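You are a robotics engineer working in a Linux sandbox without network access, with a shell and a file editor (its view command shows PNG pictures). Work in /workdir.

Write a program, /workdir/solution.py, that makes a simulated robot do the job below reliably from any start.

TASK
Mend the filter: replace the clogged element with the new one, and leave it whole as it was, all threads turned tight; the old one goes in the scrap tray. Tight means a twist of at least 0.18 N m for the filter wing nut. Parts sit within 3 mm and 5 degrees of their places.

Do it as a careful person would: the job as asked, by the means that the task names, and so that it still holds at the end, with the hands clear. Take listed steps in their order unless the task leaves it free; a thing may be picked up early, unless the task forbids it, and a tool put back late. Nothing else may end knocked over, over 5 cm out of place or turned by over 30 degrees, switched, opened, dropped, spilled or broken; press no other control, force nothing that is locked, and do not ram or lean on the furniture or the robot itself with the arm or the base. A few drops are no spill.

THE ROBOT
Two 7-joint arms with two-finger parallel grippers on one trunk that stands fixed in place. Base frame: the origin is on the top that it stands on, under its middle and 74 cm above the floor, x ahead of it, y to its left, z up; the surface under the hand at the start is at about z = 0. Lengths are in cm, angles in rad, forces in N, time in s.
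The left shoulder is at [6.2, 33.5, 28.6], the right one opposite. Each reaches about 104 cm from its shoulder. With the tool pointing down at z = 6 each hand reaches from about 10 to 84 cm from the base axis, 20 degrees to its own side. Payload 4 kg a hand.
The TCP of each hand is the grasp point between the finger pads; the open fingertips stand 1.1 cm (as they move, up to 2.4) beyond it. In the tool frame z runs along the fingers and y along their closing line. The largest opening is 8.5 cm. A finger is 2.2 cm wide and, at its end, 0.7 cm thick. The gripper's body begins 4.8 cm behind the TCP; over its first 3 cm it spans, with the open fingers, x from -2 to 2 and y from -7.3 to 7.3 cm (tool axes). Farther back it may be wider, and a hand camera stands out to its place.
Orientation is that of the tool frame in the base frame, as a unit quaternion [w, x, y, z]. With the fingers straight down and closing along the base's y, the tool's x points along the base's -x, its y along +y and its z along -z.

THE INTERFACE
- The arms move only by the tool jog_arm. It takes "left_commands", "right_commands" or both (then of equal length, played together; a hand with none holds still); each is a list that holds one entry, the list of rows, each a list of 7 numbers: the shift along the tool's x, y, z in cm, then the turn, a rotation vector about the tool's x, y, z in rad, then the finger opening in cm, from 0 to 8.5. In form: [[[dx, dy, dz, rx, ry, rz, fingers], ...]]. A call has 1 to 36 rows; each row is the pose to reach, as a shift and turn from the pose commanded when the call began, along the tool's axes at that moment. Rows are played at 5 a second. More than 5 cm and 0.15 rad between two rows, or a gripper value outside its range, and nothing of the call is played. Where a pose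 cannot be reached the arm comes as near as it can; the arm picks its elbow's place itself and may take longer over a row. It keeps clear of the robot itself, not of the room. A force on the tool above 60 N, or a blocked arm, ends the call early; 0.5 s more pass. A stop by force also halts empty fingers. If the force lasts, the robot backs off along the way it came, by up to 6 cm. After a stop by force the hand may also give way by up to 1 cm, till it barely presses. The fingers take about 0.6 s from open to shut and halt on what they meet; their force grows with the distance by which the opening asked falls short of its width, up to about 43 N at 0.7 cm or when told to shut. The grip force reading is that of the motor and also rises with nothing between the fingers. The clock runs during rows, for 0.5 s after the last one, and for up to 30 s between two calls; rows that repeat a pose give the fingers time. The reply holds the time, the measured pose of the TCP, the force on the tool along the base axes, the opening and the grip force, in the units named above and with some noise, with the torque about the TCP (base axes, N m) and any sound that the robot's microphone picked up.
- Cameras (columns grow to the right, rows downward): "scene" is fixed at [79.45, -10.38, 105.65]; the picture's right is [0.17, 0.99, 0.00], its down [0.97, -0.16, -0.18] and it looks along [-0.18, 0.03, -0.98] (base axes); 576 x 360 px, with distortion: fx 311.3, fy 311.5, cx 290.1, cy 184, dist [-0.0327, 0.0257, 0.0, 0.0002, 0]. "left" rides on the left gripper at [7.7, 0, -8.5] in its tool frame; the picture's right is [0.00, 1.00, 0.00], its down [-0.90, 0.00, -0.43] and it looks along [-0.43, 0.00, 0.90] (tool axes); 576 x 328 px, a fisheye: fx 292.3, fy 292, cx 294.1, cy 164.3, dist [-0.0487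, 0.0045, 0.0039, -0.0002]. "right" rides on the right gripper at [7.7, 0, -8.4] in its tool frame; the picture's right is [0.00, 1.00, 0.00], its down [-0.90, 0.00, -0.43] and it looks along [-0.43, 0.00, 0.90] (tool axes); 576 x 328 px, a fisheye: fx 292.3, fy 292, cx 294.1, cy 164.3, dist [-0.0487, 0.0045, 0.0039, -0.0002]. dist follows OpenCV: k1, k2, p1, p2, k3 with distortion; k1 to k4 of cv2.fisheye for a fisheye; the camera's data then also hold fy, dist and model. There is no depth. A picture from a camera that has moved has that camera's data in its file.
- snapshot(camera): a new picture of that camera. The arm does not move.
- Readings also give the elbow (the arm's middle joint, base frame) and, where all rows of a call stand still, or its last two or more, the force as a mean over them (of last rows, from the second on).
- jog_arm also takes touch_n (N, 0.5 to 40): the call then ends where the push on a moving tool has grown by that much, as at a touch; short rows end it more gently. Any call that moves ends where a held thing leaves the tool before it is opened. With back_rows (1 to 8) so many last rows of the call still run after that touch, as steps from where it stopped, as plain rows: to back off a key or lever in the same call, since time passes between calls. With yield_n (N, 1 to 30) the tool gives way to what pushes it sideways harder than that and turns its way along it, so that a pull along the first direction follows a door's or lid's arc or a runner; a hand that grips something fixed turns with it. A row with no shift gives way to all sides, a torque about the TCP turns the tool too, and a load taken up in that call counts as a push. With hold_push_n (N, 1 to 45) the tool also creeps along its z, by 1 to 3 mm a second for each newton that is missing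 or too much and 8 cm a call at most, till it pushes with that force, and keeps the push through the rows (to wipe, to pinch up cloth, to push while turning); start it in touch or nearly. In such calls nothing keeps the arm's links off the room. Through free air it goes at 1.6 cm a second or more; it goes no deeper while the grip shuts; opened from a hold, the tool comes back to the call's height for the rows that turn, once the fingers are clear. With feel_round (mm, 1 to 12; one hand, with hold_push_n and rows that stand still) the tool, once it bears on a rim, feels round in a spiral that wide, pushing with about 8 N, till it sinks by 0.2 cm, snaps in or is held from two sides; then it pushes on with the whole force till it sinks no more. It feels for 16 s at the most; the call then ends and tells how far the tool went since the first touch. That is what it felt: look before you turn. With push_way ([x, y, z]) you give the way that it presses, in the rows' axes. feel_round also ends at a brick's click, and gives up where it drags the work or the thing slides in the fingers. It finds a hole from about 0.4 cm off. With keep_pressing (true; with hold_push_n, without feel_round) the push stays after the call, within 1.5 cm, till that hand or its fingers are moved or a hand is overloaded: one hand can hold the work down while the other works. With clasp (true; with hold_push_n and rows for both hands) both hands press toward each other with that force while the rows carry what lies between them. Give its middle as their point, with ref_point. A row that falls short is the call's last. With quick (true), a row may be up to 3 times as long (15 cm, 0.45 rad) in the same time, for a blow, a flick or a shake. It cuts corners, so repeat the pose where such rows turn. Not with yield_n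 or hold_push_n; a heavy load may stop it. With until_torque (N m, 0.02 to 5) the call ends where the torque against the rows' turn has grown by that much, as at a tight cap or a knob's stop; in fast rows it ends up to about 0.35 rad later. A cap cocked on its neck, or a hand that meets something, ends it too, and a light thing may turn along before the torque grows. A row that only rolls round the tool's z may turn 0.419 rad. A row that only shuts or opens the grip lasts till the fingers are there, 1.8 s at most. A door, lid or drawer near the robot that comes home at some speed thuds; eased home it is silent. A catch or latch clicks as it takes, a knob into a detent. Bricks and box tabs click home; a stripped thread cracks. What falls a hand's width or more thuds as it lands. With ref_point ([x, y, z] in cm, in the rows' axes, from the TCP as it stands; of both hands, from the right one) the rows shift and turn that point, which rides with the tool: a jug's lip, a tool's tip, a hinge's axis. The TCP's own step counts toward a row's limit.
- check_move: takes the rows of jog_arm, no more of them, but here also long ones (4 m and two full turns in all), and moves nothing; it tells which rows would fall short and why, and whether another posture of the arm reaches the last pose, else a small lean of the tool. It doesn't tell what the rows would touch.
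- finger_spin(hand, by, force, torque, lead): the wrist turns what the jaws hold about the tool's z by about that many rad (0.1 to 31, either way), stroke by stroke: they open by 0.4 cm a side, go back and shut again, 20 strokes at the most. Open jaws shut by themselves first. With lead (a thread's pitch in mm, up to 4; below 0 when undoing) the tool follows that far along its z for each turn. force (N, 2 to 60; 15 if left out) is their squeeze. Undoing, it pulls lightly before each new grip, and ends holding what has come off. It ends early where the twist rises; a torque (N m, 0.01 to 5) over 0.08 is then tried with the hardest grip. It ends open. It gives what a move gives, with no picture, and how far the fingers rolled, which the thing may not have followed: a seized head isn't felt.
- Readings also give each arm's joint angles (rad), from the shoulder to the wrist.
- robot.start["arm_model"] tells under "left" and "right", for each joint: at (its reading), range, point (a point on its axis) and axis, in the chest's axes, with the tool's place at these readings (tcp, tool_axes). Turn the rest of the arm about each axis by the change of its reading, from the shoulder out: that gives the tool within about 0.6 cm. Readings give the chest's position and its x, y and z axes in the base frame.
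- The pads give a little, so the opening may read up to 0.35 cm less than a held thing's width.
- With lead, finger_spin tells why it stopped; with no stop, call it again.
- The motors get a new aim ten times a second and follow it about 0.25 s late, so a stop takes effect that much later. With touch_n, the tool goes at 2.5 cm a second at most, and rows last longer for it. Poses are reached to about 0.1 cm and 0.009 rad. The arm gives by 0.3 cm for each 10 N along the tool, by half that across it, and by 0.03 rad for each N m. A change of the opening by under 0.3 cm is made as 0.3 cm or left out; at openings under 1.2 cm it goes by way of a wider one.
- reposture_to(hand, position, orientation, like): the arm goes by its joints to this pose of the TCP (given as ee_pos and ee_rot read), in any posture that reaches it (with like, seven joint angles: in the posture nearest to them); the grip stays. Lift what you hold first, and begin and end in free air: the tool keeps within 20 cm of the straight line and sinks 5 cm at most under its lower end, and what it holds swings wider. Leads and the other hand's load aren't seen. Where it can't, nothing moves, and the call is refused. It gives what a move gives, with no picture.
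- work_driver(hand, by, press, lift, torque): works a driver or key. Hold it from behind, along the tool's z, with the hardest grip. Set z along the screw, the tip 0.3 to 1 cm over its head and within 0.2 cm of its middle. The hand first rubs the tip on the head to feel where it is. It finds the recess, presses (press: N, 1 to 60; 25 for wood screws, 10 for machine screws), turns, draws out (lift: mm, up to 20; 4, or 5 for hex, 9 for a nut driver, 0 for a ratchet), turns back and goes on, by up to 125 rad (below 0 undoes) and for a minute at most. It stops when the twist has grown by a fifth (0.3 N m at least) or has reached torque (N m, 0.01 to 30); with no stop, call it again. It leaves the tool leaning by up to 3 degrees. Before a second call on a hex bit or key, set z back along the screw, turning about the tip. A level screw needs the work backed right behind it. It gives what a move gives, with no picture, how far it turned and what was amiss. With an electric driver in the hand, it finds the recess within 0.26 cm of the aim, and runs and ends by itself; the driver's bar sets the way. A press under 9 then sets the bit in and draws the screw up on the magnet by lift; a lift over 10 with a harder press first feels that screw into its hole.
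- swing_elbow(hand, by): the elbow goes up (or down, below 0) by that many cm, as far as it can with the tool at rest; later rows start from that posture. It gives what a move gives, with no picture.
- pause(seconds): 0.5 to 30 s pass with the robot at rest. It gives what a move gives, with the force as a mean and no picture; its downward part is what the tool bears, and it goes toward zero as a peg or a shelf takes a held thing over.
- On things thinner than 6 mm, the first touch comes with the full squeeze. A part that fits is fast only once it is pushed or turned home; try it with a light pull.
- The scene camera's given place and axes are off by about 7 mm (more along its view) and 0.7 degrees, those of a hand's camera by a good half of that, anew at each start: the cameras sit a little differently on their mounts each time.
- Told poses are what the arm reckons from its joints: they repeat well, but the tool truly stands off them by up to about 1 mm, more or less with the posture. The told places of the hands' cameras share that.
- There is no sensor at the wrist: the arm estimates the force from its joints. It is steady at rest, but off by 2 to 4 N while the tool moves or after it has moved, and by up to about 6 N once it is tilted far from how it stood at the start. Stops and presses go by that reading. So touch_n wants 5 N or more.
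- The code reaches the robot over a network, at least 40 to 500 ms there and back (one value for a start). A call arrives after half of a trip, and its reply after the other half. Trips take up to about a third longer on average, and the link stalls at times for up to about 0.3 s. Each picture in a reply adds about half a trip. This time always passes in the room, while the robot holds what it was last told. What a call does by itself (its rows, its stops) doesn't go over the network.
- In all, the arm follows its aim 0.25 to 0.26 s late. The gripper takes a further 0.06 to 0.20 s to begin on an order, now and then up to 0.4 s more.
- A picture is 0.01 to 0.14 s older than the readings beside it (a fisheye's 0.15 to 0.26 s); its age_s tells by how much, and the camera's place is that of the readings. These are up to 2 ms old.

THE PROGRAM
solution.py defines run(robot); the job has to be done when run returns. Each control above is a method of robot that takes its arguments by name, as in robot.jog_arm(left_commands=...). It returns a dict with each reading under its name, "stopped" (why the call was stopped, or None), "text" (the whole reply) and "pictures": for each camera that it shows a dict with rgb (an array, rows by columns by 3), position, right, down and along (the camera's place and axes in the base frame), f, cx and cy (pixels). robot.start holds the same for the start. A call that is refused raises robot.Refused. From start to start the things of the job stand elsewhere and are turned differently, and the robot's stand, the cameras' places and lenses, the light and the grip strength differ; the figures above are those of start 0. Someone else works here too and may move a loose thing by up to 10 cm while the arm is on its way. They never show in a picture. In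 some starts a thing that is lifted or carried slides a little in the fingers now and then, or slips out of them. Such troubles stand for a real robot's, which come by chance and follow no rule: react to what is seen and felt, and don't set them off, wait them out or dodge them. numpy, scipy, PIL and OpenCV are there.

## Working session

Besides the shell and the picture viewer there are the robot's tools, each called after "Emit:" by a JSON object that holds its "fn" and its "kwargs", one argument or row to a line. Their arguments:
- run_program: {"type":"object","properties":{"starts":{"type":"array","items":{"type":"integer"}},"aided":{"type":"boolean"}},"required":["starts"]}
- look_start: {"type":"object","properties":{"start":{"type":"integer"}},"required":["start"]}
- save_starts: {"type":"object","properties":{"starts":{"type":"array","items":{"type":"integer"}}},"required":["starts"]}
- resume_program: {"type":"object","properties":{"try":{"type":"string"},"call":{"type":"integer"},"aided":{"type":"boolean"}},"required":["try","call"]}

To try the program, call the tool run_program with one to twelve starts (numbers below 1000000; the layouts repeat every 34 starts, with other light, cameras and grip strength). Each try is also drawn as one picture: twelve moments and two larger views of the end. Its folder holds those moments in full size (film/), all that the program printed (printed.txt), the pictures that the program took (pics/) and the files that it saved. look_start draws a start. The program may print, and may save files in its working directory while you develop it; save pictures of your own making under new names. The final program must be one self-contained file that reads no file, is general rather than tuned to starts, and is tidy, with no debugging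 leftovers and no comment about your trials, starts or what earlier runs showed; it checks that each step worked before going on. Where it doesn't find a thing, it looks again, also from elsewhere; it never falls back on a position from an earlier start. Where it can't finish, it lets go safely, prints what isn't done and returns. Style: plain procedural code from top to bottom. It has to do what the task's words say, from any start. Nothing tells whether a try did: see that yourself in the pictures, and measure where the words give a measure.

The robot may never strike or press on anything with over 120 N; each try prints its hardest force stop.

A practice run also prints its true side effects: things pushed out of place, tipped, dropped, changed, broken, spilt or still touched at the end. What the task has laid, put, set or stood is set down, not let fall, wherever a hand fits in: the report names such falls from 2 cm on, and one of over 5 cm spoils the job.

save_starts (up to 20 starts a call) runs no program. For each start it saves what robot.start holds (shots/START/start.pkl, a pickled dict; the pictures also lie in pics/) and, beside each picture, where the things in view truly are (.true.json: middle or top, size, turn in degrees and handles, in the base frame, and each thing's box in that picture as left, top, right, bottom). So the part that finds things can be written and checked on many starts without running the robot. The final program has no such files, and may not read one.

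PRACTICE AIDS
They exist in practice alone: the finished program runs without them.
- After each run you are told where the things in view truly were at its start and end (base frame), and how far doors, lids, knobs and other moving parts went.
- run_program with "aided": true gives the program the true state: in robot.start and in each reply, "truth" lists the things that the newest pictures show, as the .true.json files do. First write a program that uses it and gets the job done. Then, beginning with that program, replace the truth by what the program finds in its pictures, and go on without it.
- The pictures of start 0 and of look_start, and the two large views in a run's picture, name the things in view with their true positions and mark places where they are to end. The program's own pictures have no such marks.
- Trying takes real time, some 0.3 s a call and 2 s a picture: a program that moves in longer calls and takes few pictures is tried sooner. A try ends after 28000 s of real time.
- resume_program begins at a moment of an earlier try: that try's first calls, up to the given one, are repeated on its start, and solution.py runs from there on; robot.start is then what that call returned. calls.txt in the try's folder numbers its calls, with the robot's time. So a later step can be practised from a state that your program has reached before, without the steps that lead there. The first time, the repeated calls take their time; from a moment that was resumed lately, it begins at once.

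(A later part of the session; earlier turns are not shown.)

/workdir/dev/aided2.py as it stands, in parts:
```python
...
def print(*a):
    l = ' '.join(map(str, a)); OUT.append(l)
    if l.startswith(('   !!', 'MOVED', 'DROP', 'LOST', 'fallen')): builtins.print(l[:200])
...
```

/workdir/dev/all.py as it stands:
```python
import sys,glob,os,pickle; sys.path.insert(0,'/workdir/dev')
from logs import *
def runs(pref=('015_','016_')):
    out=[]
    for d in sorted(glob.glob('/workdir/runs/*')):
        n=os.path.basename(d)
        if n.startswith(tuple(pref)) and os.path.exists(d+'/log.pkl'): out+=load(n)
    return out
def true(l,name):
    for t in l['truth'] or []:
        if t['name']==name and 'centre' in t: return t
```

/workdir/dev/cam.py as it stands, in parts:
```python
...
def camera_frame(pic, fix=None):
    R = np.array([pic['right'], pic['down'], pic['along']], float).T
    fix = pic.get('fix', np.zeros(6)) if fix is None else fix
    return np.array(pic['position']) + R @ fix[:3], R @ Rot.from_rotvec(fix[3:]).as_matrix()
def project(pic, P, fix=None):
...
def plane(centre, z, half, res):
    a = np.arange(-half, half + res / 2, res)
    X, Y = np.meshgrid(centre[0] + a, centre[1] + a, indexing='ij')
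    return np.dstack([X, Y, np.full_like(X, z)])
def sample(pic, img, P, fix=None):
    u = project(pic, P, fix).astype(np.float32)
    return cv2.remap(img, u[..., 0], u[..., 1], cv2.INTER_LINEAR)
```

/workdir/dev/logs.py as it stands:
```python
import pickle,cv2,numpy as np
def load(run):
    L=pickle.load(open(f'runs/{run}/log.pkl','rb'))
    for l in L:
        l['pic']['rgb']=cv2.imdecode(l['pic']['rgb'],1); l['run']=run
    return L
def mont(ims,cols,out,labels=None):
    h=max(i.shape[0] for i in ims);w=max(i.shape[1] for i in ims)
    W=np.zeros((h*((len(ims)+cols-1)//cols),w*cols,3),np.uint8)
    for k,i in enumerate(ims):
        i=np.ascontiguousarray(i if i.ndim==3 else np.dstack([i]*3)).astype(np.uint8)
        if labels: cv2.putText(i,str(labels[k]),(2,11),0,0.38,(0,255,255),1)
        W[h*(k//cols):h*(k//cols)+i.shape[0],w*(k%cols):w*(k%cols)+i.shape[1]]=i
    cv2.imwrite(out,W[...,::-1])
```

```bash
cd /workdir; cat > dev/ring.py <<'E'
from cam import *
from scipy.optimize import least_squares
def ring_centre(pic, guess, z, radii, reach, res=0.04, show=False):
    half = reach + max(radii) + 0.3
    P = plane(guess, z, half, res)
    img = cv2.GaussianBlur(np.sqrt(sample(pic, pic['rgb'].astype(np.float32), P)), (0, 0), 1.0)
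    g = cv2.Sobel(img, cv2.CV_32F, 0, 1, scale=1 / 8) + 1j * cv2.Sobel(img, cv2.CV_32F, 1, 0, scale=1 / 8)
    power = (np.abs(g) ** 2).sum(2)
    edge = (g ** 2).sum(2) / (2 * cv2.GaussianBlur(power, (0, 0), 3) + 0.02)
    n = int((max(radii) + 0.2) / res); a = np.arange(-n, n + 1) * res
    w = a[:, None] + 1j * a[None, :]
    k = sum(np.exp(-0.5 * ((abs(w) - r) / res) ** 2) / np.sqrt(r) for r in radii)
    k = k / k.sum() * np.exp(2j * np.angle(w))
    two = lambda c: np.dstack([c.real, c.imag]).astype(np.float32)
    s = cv2.matchTemplate(two(edge), two(k), cv2.TM_CCORR)
    i, j = np.add(np.unravel_index(s[1:-1, 1:-1].argmax(), np.subtract(s.shape, 2)), 1)
    sub = lambda a, b, c: np.clip((a - c) / (2 * (a - 2 * b + c) - 1e-9), -.5, .5)
    return P[i + n, j + n] + [res * sub(*s[i - 1:i + 2, j]), res * sub(*s[i, j - 1:j + 2]), 0], s[i, j]
def calibrate(pics, pts, z, zs=0.03):
    px = [project(p, q, np.zeros(6)) for p, q in zip(pics, pts)]
    def f(v):
        return np.concatenate([np.ravel([project(p, v[6:], v[:6]) - u for p, u in zip(pics, px)]) / 0.4, v[:3] / 0.25, v[3:6] / 0.005, [(v[8] - z) / zs]])
    r = least_squares(f, np.r_[np.zeros(6), np.mean(pts, 0)], loss='soft_l1')
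    return r.x[:6], r.x[6:], r.fun[:2 * len(pics)] * 0.4
E
cat > /tmp/v.py <<'E'
import sys; sys.path.insert(0,'dev')
from all import *
from ring import *
np.set_printoptions(precision=3,suppress=True,linewidth=200)
L=runs()
names=sorted({l['run'] for l in L})
for ro,ri in ((0.8,0.42),(0.85,0.42),(0.9,0.42),(0.85,0.46),(0.85,0.5),(0.85,0.54),(0.85,.58)):
    S=[ring_centre(l['pic'],true(l,'filter canister')['centre'],17.1,(ro,ri),0.9)[1] for l in L if l['tag']=='calib']
    print(ro,ri,np.mean(S),np.min(S))
for run in names:
    C=[l for l in L if l['run']==run and l['tag']=='calib']
    c=true(C[0],'filter canister')['centre']
    m=[ring_centre(l['pic'],c,17.1,(0.85,0.48),0.9) for l in C]
    fix,P,res=calibrate([l['pic'] for l in C],[a[0] for a in m],17.1,0.3)
    print(run,'fix',fix,'err',P-[c[0],c[1],17.1],'res',np.abs(res).max().round(2),np.array([a[1] for a in m]))
E
python /tmp/v.py
```

```text
0.8 0.42 0.528835 0.36027527
0.85 0.42 0.5616714 0.40330195
0.9 0.42 0.51100653 0.33983627
0.85 0.46 0.5572644 0.40049785
0.85 0.5 0.49707493 0.32766968
0.85 0.54 0.42767844 0.29833335
0.85 0.58 0.38146052 0.2560218
015_start0 fix [ 0.612  0.053  0.453 -0.003  0.001 -0.   ] err [-0.048  0.141  0.379] res 1.51 [0.541 0.554 0.521 0.536 0.585 0.497]
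015_start12 fix [ 0.586  0.319  0.021 -0.002  0.001 -0.   ] err [-0.125  0.096 -0.107] res 0.41 [0.45  0.567 0.615 0.487 0.596 0.563]
016_start19 fix [-0.053  0.403  0.044 -0.003  0.001  0.001] err [ 0.131 -0.083 -0.102] res 0.53 [0.575 0.59  0.596 0.47  0.563 0.45 ]
016_start2 fix [ 0.179  0.014 -0.109  0.001  0.    -0.   ] err [ 0.108  0.141 -0.175] res 1.09 [0.396 0.488 0.358 0.405 0.552 0.379]
016_start20 fix [-0.748  0.162  0.044 -0.002 -0.002  0.   ] err [ 0.117 -0.038 -0.004] res 0.41 [0.491 0.583 0.63  0.543 0.7   0.559]
016_start22 fix [-0.189 -0.131 -0.167  0.003  0.001  0.001] err [ 0.124  0.008 -0.111] res 1.3 [0.492 0.602 0.419 0.446 0.598 0.435]
016_start26 fix [-0.063 -0.134  0.079 -0.    -0.002 -0.001] err [0.06  0.025 0.205] res 1.75 [0.505 0.538 0.414 0.4   0.59  0.441]
016_start27 fix [-0.103  0.065  0.119 -0.002 -0.003 -0.001] err [ 0.074 -0.119  0.123] res 0.31 [0.492 0.574 0.517 0.571 0.645 0.62 ]
016_start3 fix [-0.103  0.246 -0.052 -0.001  0.004  0.002] err [-0.019 -0.019 -0.228] res 0.49 [0.552 0.573 0.633 0.561 0.662 0.58 ]
016_start30 fix [ 0.362  0.007  0.001 -0.     0.002  0.   ] err [-0.027  0.256 -0.013] res 0.65 [0.449 0.519 0.541 0.491 0.64  0.544]
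016_start32 fix [-0.302  0.342  0.131 -0.003  0.001  0.001] err [ 0.089 -0.091  0.01 ] res 0.75 [0.468 0.595 0.562 0.599 0.709 0.643]
016_start4 fix [-0.008  0.04  -0.29   0.003 -0.002 -0.001] err [ 0.084  0.064 -0.582] res 0.53 [0.419 0.517 0.532 0.419 0.488 0.506]
016_start6 fix [-0.148  0.323  0.179 -0.004 -0.007 -0.002] err [0.124 0.231 0.044] res 0.67 [0.525 0.573 0.529 0.431 0.572 0.443]
016_start8 fix [ 0.048 -0.006  0.027 -0.    -0.002 -0.001] err [-0.057  0.068  0.065] res 0.71 [0.433 0.572 0.546 0.524 0.638 0.495]
```

```bash
cd /workdir; cat > /tmp/v.py <<'E'
import sys; sys.path.insert(0,'dev')
from all import *
from ring import *
np.set_printoptions(precision=2,suppress=True,linewidth=200)
L=runs()
ims=[];lab=[]
for run in ['015_start0','016_start2','016_start26','016_start30']:
    C=[l for l in L if l['run']==run and l['tag']=='calib']
    c=true(C[0],'filter canister')['centre']
    m=[ring_centre(l['pic'],c,17.1,(0.85,0.44),0.9) for l in C]
    fix,P,res=calibrate([l['pic'] for l in C],[a[0] for a in m],17.1,0.3)
    print(run,P-[c[0],c[1],17.1],res)
    for l,a in zip(C,m):
        im=sample(l['pic'],l['pic']['rgb'],plane(a[0],17.1,1.4,0.01))
        for r in (85,44): 
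            for t in np.arange(0,6.28,0.3): cv2.circle(im,(int(140+r*np.cos(t)),int(140+r*np.sin(t))),1,(0,0,255),-1)
        ims.append(im); lab.append(run)
mont(ims,6,'dev/a.png',lab)
E
python /tmp/v.py
```

```text
015_start0 [-0.04  0.14  0.37] [-0.18  0.44 -0.03 -0.06  0.52  0.41 -1.53 -0.13  0.16 -0.4   0.12 -0.06]
016_start2 [ 0.11  0.14 -0.14] [-0.28  0.14  0.09 -0.12  0.44  0.1  -0.27  0.44 -0.05 -0.8   0.15 -0.08]
016_start26 [0.07 0.02 0.04] [-0.09  0.22  0.07 -0.13  0.52  0.16 -1.29  0.29  0.16 -1.12 -0.11 -0.1 ]
016_start30 [-0.02  0.26 -0.02] [-0.15 -0.11 -0.06  0.3   0.23  0.12 -0.57 -0.06  0.05 -0.06  0.57 -0.14]
```

View /workdir/dev/a.png

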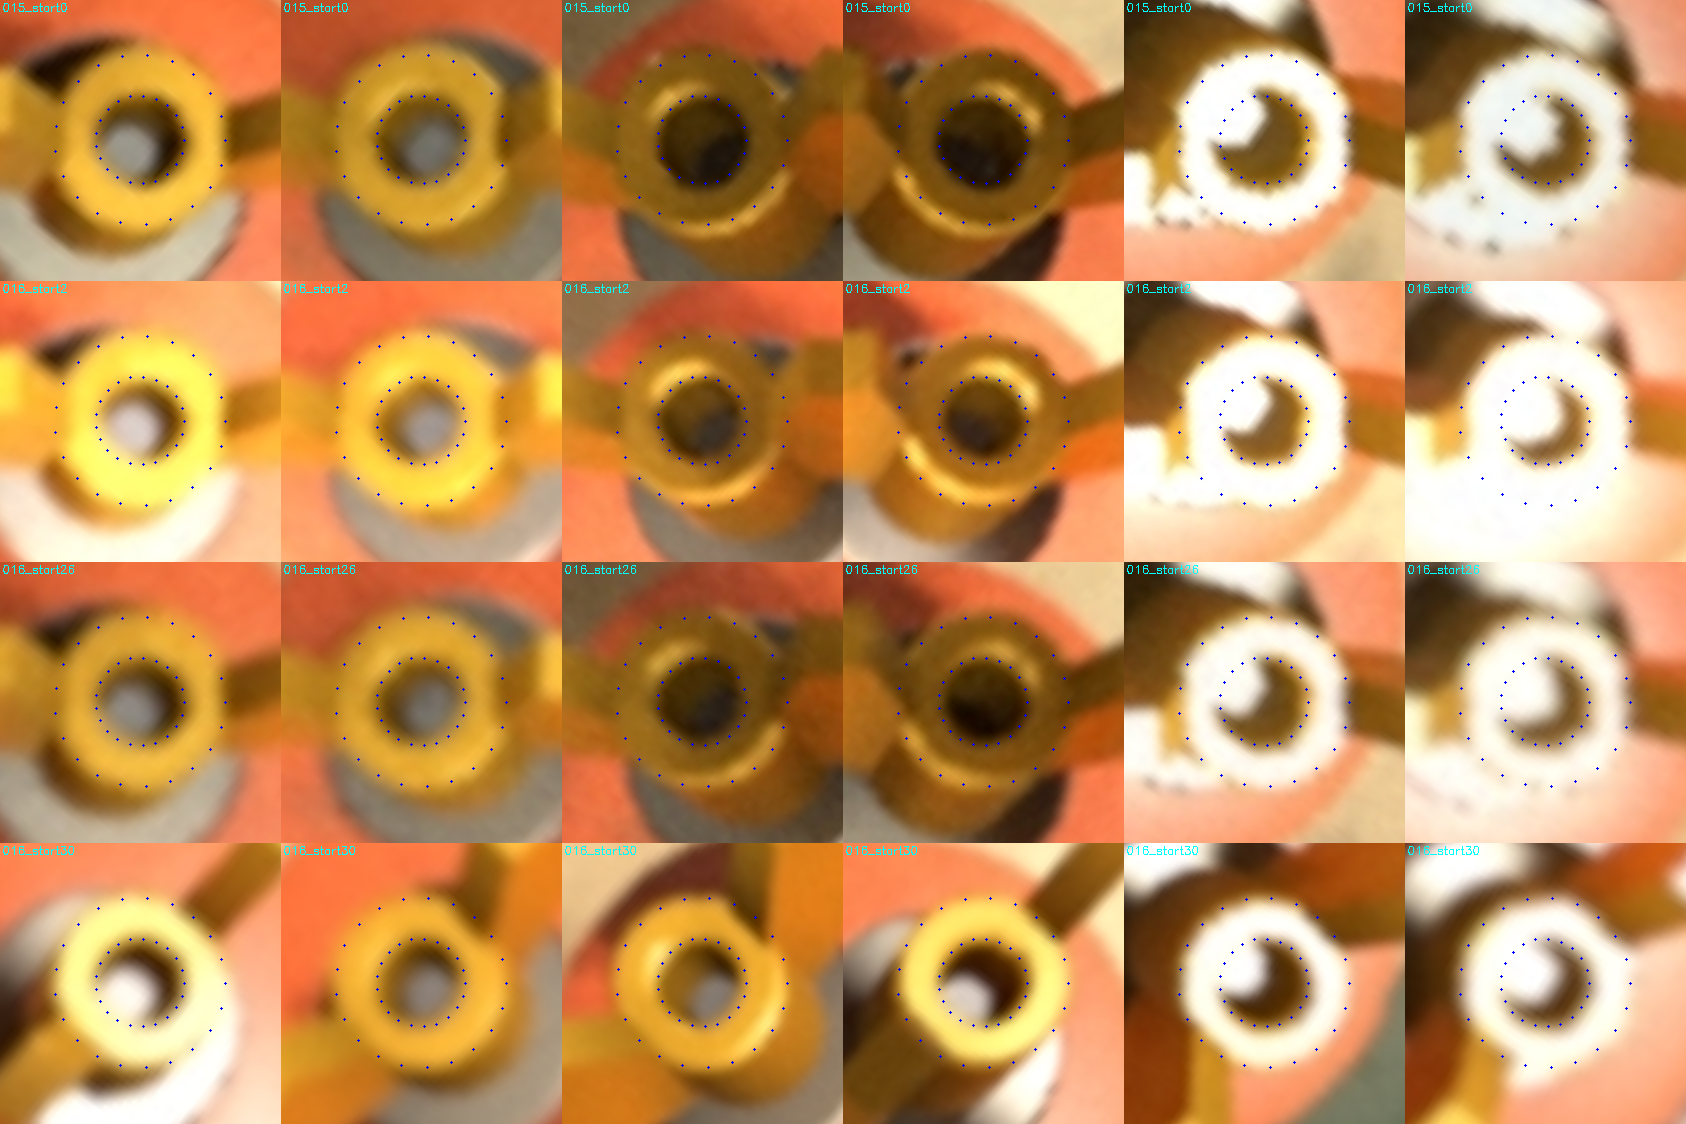

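```bash
cd /workdir; cat > /tmp/v.py <<'E'
import sys; sys.path.insert(0,'dev')
from all import *
from ring import *
L=runs()
def calib(run):
    C=[l for l in L if l['run']==run and l['tag']=='calib']
    c=true(C[0],'filter canister')['centre']
    m=[ring_centre(l['pic'],c,17.1,(0.85,0.44),0.9) for l in C]
    return calibrate([l['pic'] for l in C],[a[0] for a in m],17.1)
ims=[];lab=[]
def vert(l,fix,c,u,off,w,z0,z1,res):
    n=np.array([-u[1],u[0],0]); cam=camera_frame(l['pic'])[0]
    if n@(cam-c)<0: n=-n
    A,Z=np.meshgrid(np.arange(-w,w,res),np.arange(z1,z0,-res))
    P=np.r_[c[:2],0]+n*off+A[...,None]*u+Z[...,None]*np.array([0,0,1])
    im=sample(l['pic'],l['pic']['rgb'],P,fix)
    for a in np.arange(-int(w),w,0.5):
        for z in np.arange(z0,z1,0.5): cv2.circle(im,(int((a+w)/res),int((z1-z)/res)),1,(0,0,255),-1)
    return im
for run in ['016_start20','016_start27']:
    fix,P,_=calib(run)
    C=[l for l in L if l['run']==run and l['tag']=='calib']
    y=np.radians(true(C[0],'filter wing nut')['yaw']); u=np.array([np.cos(y),np.sin(y),0])
    for i in (2,4): ims.append(vert(C[i],fix,P,u,0.25,3,15,18.5,0.0125))
for l in L:
    if l['run']=='016_start20' and l['tag'] in('dropped nut','fallen nut') and l['cam']=='left':
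        ims.append(sample(l['pic'],l['pic']['rgb'],plane(true(l,'filter wing nut')['centre'],2.4,3.5,0.025)))
mont(ims,3,'dev/a.png')
E
python /tmp/v.py; ls runs/004_start1/pics | head -40
```

```text
000_left.json
000_left.png
000_right.json
000_right.png
000_scene.json
000_scene.png
005_left.json
005_left.png
007_left.json
007_left.png
010_left.json
010_left.png
012_left.json
012_left.png
014_left.json
014_left.png
018_left.json
018_left.png
021_left.json
021_left.png
025_left.json
025_left.png
027_left.json
027_left.png
```

View /workdir/dev/a.png

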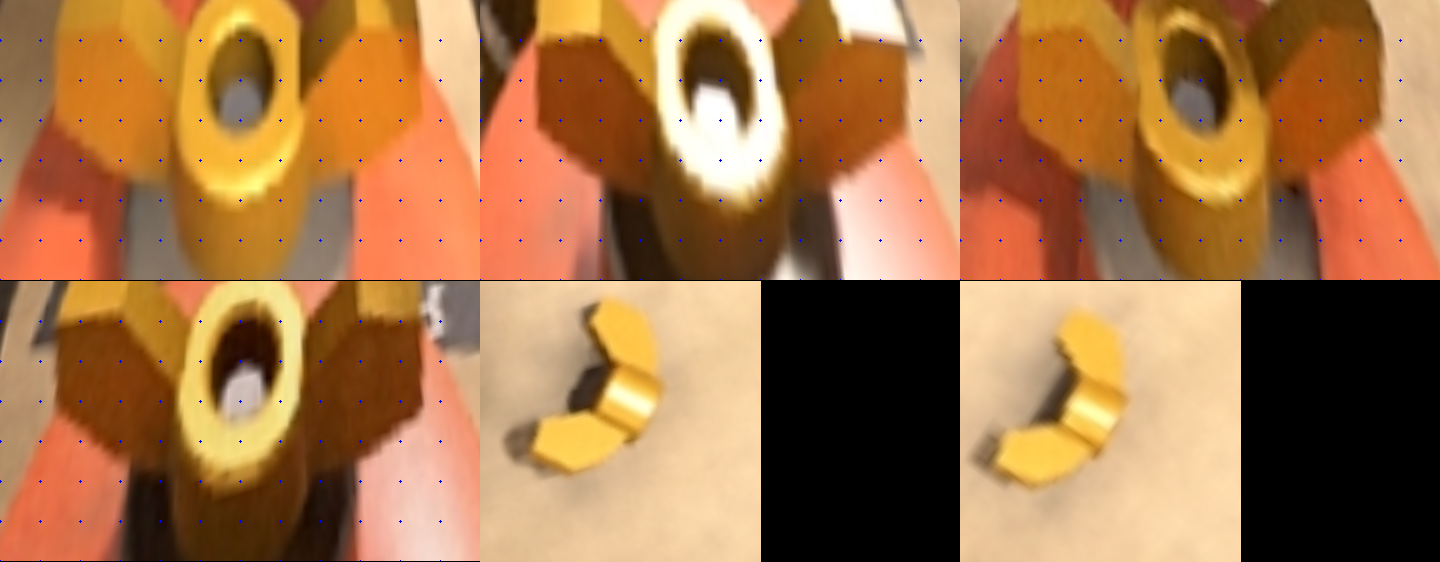

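```bash
cd /workdir; cat > /tmp/v.py <<'E'
import sys; sys.path.insert(0,'dev')
from all import *
from ring import *
np.set_printoptions(precision=2,suppress=True,linewidth=200)
L=runs()
names=sorted({l['run'] for l in L})
for hub in (17.1,16.9):
  E={}
  for run in names:
    C=[l for l in L if l['run']==run and l['tag']=='calib']
    c=true(C[0],'filter canister')['centre']
    m=[ring_centre(l['pic'],c,hub,(0.85,0.44),0.9) for l in C]
    fix,P,res=calibrate([l['pic'] for l in C],[a[0] for a in m],hub)
    E.setdefault('fix',[]).append(fix[:3])
    for l in L:
        if l['run']!=run or l['cam']!='left': continue
        l['pic']['fix']=fix
        w,x,y,z=l['rot']; R=Rot.from_quat([x,y,z,w])
        for tag,zz,rad in (('stack canister',15.5,(1.5,)),('around stack canister',15.5,(1.5,)),('stack old',11.7,(2.6,)),('stack spring',11.7,(2.6,)),('stack bare',6.3,(4.4,))):
            if l['tag']==tag:
                q,s=ring_centre(l['pic'],P,zz,rad,0.6); E.setdefault(tag,[]).append([*R.inv().apply(q-np.r_[P[:2],zz])[:2],s])
        for tag,zz,rad in (('gripped canister',-1.1,(1.5,0.45)),('gripped new',-0.1,(2.6,0.75)),('gripped nut',-2.55+hub-15.5,(0.85,0.44)),('carried nut',-2.55+hub-15.5,(0.85,0.44)),('gripped spring',-0.8,(1.25,1.0))):
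            if l['tag']==tag and l['gap']>1:
                q,s=ring_centre(l['pic'],l['tcp'],l['tcp'][2]+zz,rad,0.6); E.setdefault(tag,[]).append([*R.inv().apply(q-np.r_[l['tcp'][:2],q[2]])[:2],s])
  print('hub',hub)
  for k,v in E.items(): print('  ',k,len(v),np.mean(v,0),np.std(v,0))
def scan(tag,name,dz,radii):
    S=[]
    for l in L:
        if l['tag']==tag and l['cam']=='left' and true(l,name):
            t=true(l,name); S.append([ring_centre(l['pic'],t['centre'],t['foot_top_z'][0]+dz,(r,),0.35)[1] for r in radii])
    print(tag,dict(zip(np.round(radii,2).tolist(),np.mean(S,0).round(2).tolist())))
scan('near canister','filter canister',10,np.r_[0.36:0.56:0.04,1.36:1.6:0.04])
scan('near new','new element',6.2,np.r_[0.64:0.9:0.04,2.48:2.8:0.04])
scan('stack old','clogged element',6.2,np.r_[0.64:0.9:0.04,2.48:2.8:0.04])
scan('near spring','filter spring',1.75,np.r_[0.84:1.4:0.04])
scan('near nut','filter wing nut',1.4,np.r_[0.36:0.56:0.04,0.76:0.96:0.04])
E
python /tmp/v.py
```

```text
hub 17.1
   fix 14 [-0.    0.14 -0.01] [0.34 0.2  0.33]
   gripped nut 26 [ 0.01 -0.03  0.5 ] [0.09 0.07 0.11]
   carried nut 23 [ 0.07 -0.02  0.41] [0.09 0.07 0.08]
   stack canister 14 [-0.14  0.03  0.74] [0.05 0.05 0.06]
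   around stack canister 14 [-0.24  0.05  0.68] [0.06 0.04 0.07]
   gripped canister 27 [-0.26 -0.03  0.58] [0.11 0.07 0.09]
   stack spring 14 [-0.04  0.1   0.38] [0.06 0.05 0.04]
   gripped spring 27 [-0.04 -0.02  0.3 ] [0.36 0.12 0.03]
   stack old 14 [-0.06  0.1   0.39] [0.06 0.06 0.04]
   stack bare 13 [-0.04  0.03  0.52] [0.15 0.06 0.08]
   gripped new 14 [-0.2   0.01  0.4 ] [0.13 0.07 0.08]
hub 16.9
   fix 14 [-0.   -0.1   0.12] [0.01 0.01 0.03]
   gripped nut 26 [ 0.13 -0.03  0.46] [0.32 0.35 0.13]
   carried nut 23 [ 0.17 -0.05  0.38] [0.31 0.34 0.1 ]
   stack canister 14 [0.12 0.01 0.68] [0.24 0.37 0.11]
   around stack canister 14 [0.09 0.05 0.65] [0.31 0.33 0.11]
   gripped canister 27 [ 0.08 -0.03  0.51] [0.33 0.36 0.13]
   stack spring 14 [0.17 0.08 0.43] [0.21 0.35 0.07]
   gripped spring 27 [0.18 0.   0.29] [0.4  0.32 0.04]
   stack old 14 [0.16 0.08 0.43] [0.21 0.34 0.06]
   stack bare 13 [0.19 0.03 0.59] [0.24 0.36 0.09]
   gripped new 14 [0.13 0.01 0.52] [0.33 0.32 0.15]
near canister {0.36: 0.4399999976158142, 0.4: 0.5799999833106995, 0.44: 0.6800000071525574, 0.48: 0.5699999928474426, 0.52: 0.38999998569488525, 0.56: 0.33000001311302185, 1.36: 0.46000000834465027, 1.4: 0.5400000214576721, 1.44: 0.5899999737739563, 1.48: 0.6000000238418579, 1.52: 0.5400000214576721, 1.56: 0.4399999976158142}
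near new {0.64: 0.3799999952316284, 0.68: 0.44999998807907104, 0.72: 0.5699999928474426, 0.76: 0.6299999952316284, 0.8: 0.5899999737739563, 0.84: 0.5, 0.88: 0.41999998688697815, 2.48: 0.28999999165534973, 2.52: 0.3100000023841858, 2.56: 0.3499999940395355, 2.6: 0.4099999964237213, 2.64: 0.47999998927116394, 2.68: 0.5099999904632568, 2.72: 0.49000000953674316, 2.76: 0.41999998688697815}
stack old {0.64: 0.3100000023841858, 0.68: 0.3100000023841858, 0.72: 0.33000001311302185, 0.76: 0.3700000047683716, 0.8: 0.4399999976158142, 0.84: 0.5099999904632568, 0.88: 0.5099999904632568, 2.48: 0.27000001072883606, 2.52: 0.30000001192092896, 2.56: 0.3400000035762787, 2.6: 0.38999998569488525, 2.64: 0.4300000071525574, 2.68: 0.4300000071525574, 2.72: 0.4000000059604645, 2.76: 0.36000001430511475}
near spring {0.84: 0.3700000047683716, 0.88: 0.3700000047683716, 0.92: 0.3799999952316284, 0.96: 0.4099999964237213, 1.0: 0.4300000071525574, 1.04: 0.4300000071525574, 1.08: 0.41999998688697815, 1.12: 0.4000000059604645, 1.16: 0.3799999952316284, 1.2: 0.3499999940395355, 1.24: 0.33000001311302185, 1.28: 0.30000001192092896, 1.32: 0.2800000011920929, 1.36: 0.25999999046325684}
near nut {0.36: 0.5099999904632568, 0.4: 0.5699999928474426, 0.44: 0.6100000143051147, 0.48: 0.5199999809265137, 0.52: 0.4000000059604645, 0.56: 0.4000000059604645, 0.76: 0.4000000059604645, 0.8: 0.4300000071525574, 0.84: 0.49000000953674316, 0.88: 0.4699999988079071, 0.92: 0.4000000059604645}
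```

```bash
cd /workdir; sed -i 's/for hub in (17.1,16.9):/for hub in (16.8,):/; s/np.mean(S,0).round(2).tolist()/(np.mean(S,0)*100).astype(int).tolist()/; s/(1.5,0.45)/(1.48,0.44)/; s/(2.6,0.75)/(2.68,0.76)/; s/(2.6,)/(2.68,)/g; s/(1.25,1.0)/(1.05,)/; s/filter wing nut.,1.4/filter wing nut'"'"',1.3/' /tmp/v.py; python /tmp/v.py
```

```text
hub 16.8
   fix 14 [-0.   -0.02  0.21] [0.35 0.2  0.35]
   gripped nut 26 [ 0.   -0.03  0.5 ] [0.08 0.08 0.11]
   carried nut 23 [ 0.06 -0.02  0.41] [0.09 0.07 0.08]
   stack canister 14 [0.02 0.03 0.71] [0.05 0.05 0.08]
   around stack canister 14 [0.01 0.05 0.7 ] [0.04 0.04 0.04]
   gripped canister 27 [-0.   -0.02  0.57] [0.1  0.07 0.08]
   stack spring 14 [-0.    0.06  0.52] [0.04 0.05 0.11]
   gripped spring 27 [-0.06  0.02  0.39] [0.21 0.09 0.05]
   stack old 14 [-0.01  0.06  0.53] [0.04 0.05 0.1 ]
   stack bare 13 [0.02 0.03 0.61] [0.05 0.04 0.08]
   gripped new 14 [ 0.03 -0.01  0.67] [0.09 0.06 0.09]
near canister {0.36: 56, 0.4: 75, 0.44: 85, 0.48: 67, 0.52: 44, 0.56: 33, 1.36: 52, 1.4: 64, 1.44: 70, 1.48: 74, 1.52: 67, 1.56: 51}
near new {0.64: 44, 0.68: 54, 0.72: 73, 0.76: 84, 0.8: 76, 0.84: 60, 0.88: 48, 2.48: 33, 2.52: 36, 2.56: 42, 2.6: 52, 2.64: 61, 2.68: 64, 2.72: 60, 2.76: 50}
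stack old {0.64: 33, 0.68: 35, 0.72: 38, 0.76: 43, 0.8: 52, 0.84: 62, 0.88: 61, 2.48: 30, 2.52: 33, 2.56: 38, 2.6: 45, 2.64: 51, 2.68: 52, 2.72: 46, 2.76: 41}
near spring {0.84: 44, 0.88: 44, 0.92: 45, 0.96: 51, 1.0: 54, 1.04: 52, 1.08: 51, 1.12: 47, 1.16: 43, 1.2: 41, 1.24: 36, 1.28: 34, 1.32: 32, 1.36: 30}
near nut {0.36: 64, 0.4: 83, 0.44: 85, 0.48: 70, 0.52: 49, 0.56: 42, 0.76: 47, 0.8: 58, 0.84: 69, 0.88: 64, 0.92: 50}
```

```bash
cd /workdir; cat >> dev/all.py <<'E'
import json, numpy as np
def shots(rng=range(34)):
    out=[]
    for i in rng:
        s=pickle.load(open(f'/workdir/shots/{i}/start.pkl','rb'))
        for cam,pic in s['pictures'].items():
            out.append(dict(run=f'shot{i}',tag='start',cam=cam,pic=pic,truth=json.load(open(f'/workdir/shots/{i}/pics/000_{cam}.true.json'))['things'],gap=8.5))
    return out
E
cat > /tmp/v.py <<'E'
import sys; sys.path.insert(0,'dev')
from all import *
from ring import *
np.set_printoptions(precision=2,suppress=True,linewidth=200)
L=runs(); S=shots()
def stat(l,P):
    u=project(l['pic'],P); ok=(u[:,0]>60)&(u[:,0]<516)&(u[:,1]>0)&(u[:,1]<(200 if l['cam']!='scene' else 359))
    if ok.sum()<10: return
    c=l['pic']['rgb'][u[ok,1].astype(int),u[ok,0].astype(int)].astype(float)+4
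    c=c[c.max(1)<252]
    if len(c)<10: return
    R,G,B=c.T
    return np.median([R,G/R,B/R,(G-B)/np.maximum(R-B,1)],1)
rng=np.random.default_rng(0)
for cams in (('scene',),('left','right')):
  out={}
  for l in S+L:
    if l['cam'] not in cams: continue
    b=true(l,'oil filter parts board')
    if b:
        a=np.radians(b['yaw']); u=np.array([np.cos(a),np.sin(a),0]); v=np.array([-u[1],u[0],0]); c=np.r_[b['centre'][:2],1.5]
        out.setdefault('wood',[]).append(stat(l,c+rng.uniform(-33,33,(400,1))*u+rng.uniform(-14,14,(400,1))*v))
        out.setdefault('table',[]).append(stat(l,c-[0,0,1.5]+rng.choice([-1,1],(400,1))*rng.uniform(36,40,(400,1))*u+rng.uniform(-14,14,(400,1))*v))
    t=true(l,'scrap tray')
    if t: out.setdefault('tray',[]).append(stat(l,np.r_[t['centre'][:2],2]+rng.uniform(-4,4,(200,3))*[1,1,0]))
    for n,k,r0,r1,h in (('filter canister','can top',2.2,3.3,8.5),('filter canister','can mid',0,2,4),('new element','cap',1.2,2.2,6.2),('clogged element','old cap',1.4,2.2,6.2)):
        t=true(l,n)
        if t and l['tag'].startswith(('start','near','over','left','scene')) and (k!='old cap' or t['foot_top_z'][0]<3):
            a=rng.uniform(0,6.28,200); r=rng.uniform(r0,r1,200)
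            out.setdefault(k,[]).append(stat(l,np.c_[t['centre'][0]+r*np.cos(a),t['centre'][1]+r*np.sin(a),np.full(200,t['foot_top_z'][0]+h)]))
  print(cams)
  for k,v in out.items():
    v=np.array([a for a in v if a is not None])
    if len(v): print(' ',k,len(v),*[n+str(np.percentile(v[:,i],[2,15,50,85,98])) for i,n in enumerate(('R','g','b','hue'))])
# canister shoulder
for h in (7.6,7.8,8.0,8.2,8.4):
    E=[]
    for run in sorted({l['run'] for l in L}):
        C=[l for l in L if l['run']==run and l['tag']=='calib']; c=true(C[0],'filter canister')['centre']
        for l in C: l['pic'].pop('fix',None)
        fix,P,res=calibrate([l['pic'] for l in C],[ring_centre(l['pic'],c,16.8,(0.85,0.43),0.9)[0] for l in C],16.8)
        for l in C[2:5]:
            l['pic']['fix']=fix; w,x,y,z=l['rot']; R=Rot.from_quat([x,y,z,w])
            q,s=ring_centre(l['pic'],P,5.5+h,(3.75,),0.4); E.append([*R.inv().apply(q-np.r_[P[:2],q[2]])[:2],s])
    print(h,np.mean(E,0),np.std(E,0))
E
python /tmp/v.py
```

```text
('scene',)
  wood 45 R[137.38 157.9  178.   193.4  201.24] g[0.8  0.82 0.86 0.88 0.88] b[0.56 0.58 0.64 0.67 0.69] hue[0.53 0.54 0.58 0.63 0.66]
  table 45 R[ 58.8  64.   77.  124.2 156.6] g[0.87 1.09 1.15 1.19 1.2 ] b[0.63 0.84 0.94 1.   1.03] hue[ 0.64  1.57  3.4  14.4  27.12]
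  tray 47 R[ 55.78 223.25 244.   249.   250.04] g[0.41 0.43 0.48 0.56 0.75] b[0.32 0.37 0.42 0.5  0.7 ] hue[0.04 0.08 0.11 0.13 0.24]
  can top 48 R[118.92 152.78 209.25 227.   235.36] g[0.43 0.48 0.52 0.59 0.66] b[0.22 0.26 0.31 0.4  0.48] hue[0.25 0.27 0.28 0.31 0.34]
  can mid 48 R[138.86 171.55 202.   234.47 239.24] g[0.37 0.39 0.52 0.69 0.82] b[0.11 0.15 0.36 0.45 0.5 ] hue[0.21 0.24 0.27 0.34 0.58]
  cap 48 R[ 91.8  105.58 120.25 149.85 190.36] g[0.84 0.87 0.93 0.97 0.98] b[0.61 0.74 0.86 0.93 0.97] hue[-0.14  0.38  0.5   0.6   0.75]
('left', 'right')
  wood 1044 R[101.   131.72 177.   203.   220.07] g[0.68 0.8  0.84 0.86 0.89] b[0.5  0.58 0.62 0.65 0.7 ] hue[0.31 0.5  0.57 0.61 0.64]
  table 300 R[ 47.    68.   126.5  160.   188.02] g[0.78 1.08 1.13 1.16 1.2 ] b[0.62 0.84 0.92 0.95 1.01] hue[ 0.41  1.58  2.72  3.69 18.04]
  tray 203 R[ 46.02  67.   121.   245.   250.  ] g[0.33 0.39 0.46 0.63 0.93] b[0.24 0.3  0.38 0.56 0.91] hue[0.06 0.1  0.13 0.2  0.42]
  can top 124 R[122.3  150.   208.5  241.55 248.54] g[0.41 0.45 0.5  0.62 0.88] b[0.23 0.27 0.32 0.45 0.78] hue[0.22 0.24 0.26 0.3  0.45]
  can mid 147 R[ 90.84 130.4  189.   236.1  246.04] g[0.36 0.39 0.48 0.75 0.92] b[0.11 0.15 0.3  0.49 0.82] hue[0.22 0.24 0.27 0.33 0.63]
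  cap 143 R[ 72.84 117.95 158.5  217.55 240.  ] g[0.48 0.87 0.94 0.97 1.  ] b[0.31 0.77 0.89 0.94 1.  ] hue[-0.16  0.28  0.45  0.6   1.29]
  old cap 21 R[ 50.   63.5 120.  168.  229.6] g[0.71 0.76 0.84 0.89 0.91] b[0.54 0.57 0.69 0.79 0.82] hue[0.37 0.41 0.48 0.53 0.58]
7.6 [-0.32 -0.    0.48] [0.12 0.04 0.07]
7.8 [-0.12 -0.    0.42] [0.14 0.05 0.05]
8.0 [ 0.01 -0.    0.37] [0.16 0.07 0.05]
8.2 [ 0.15 -0.02  0.33] [0.16 0.11 0.04]
8.4 [ 0.28 -0.05  0.31] [0.15 0.17 0.03]
```

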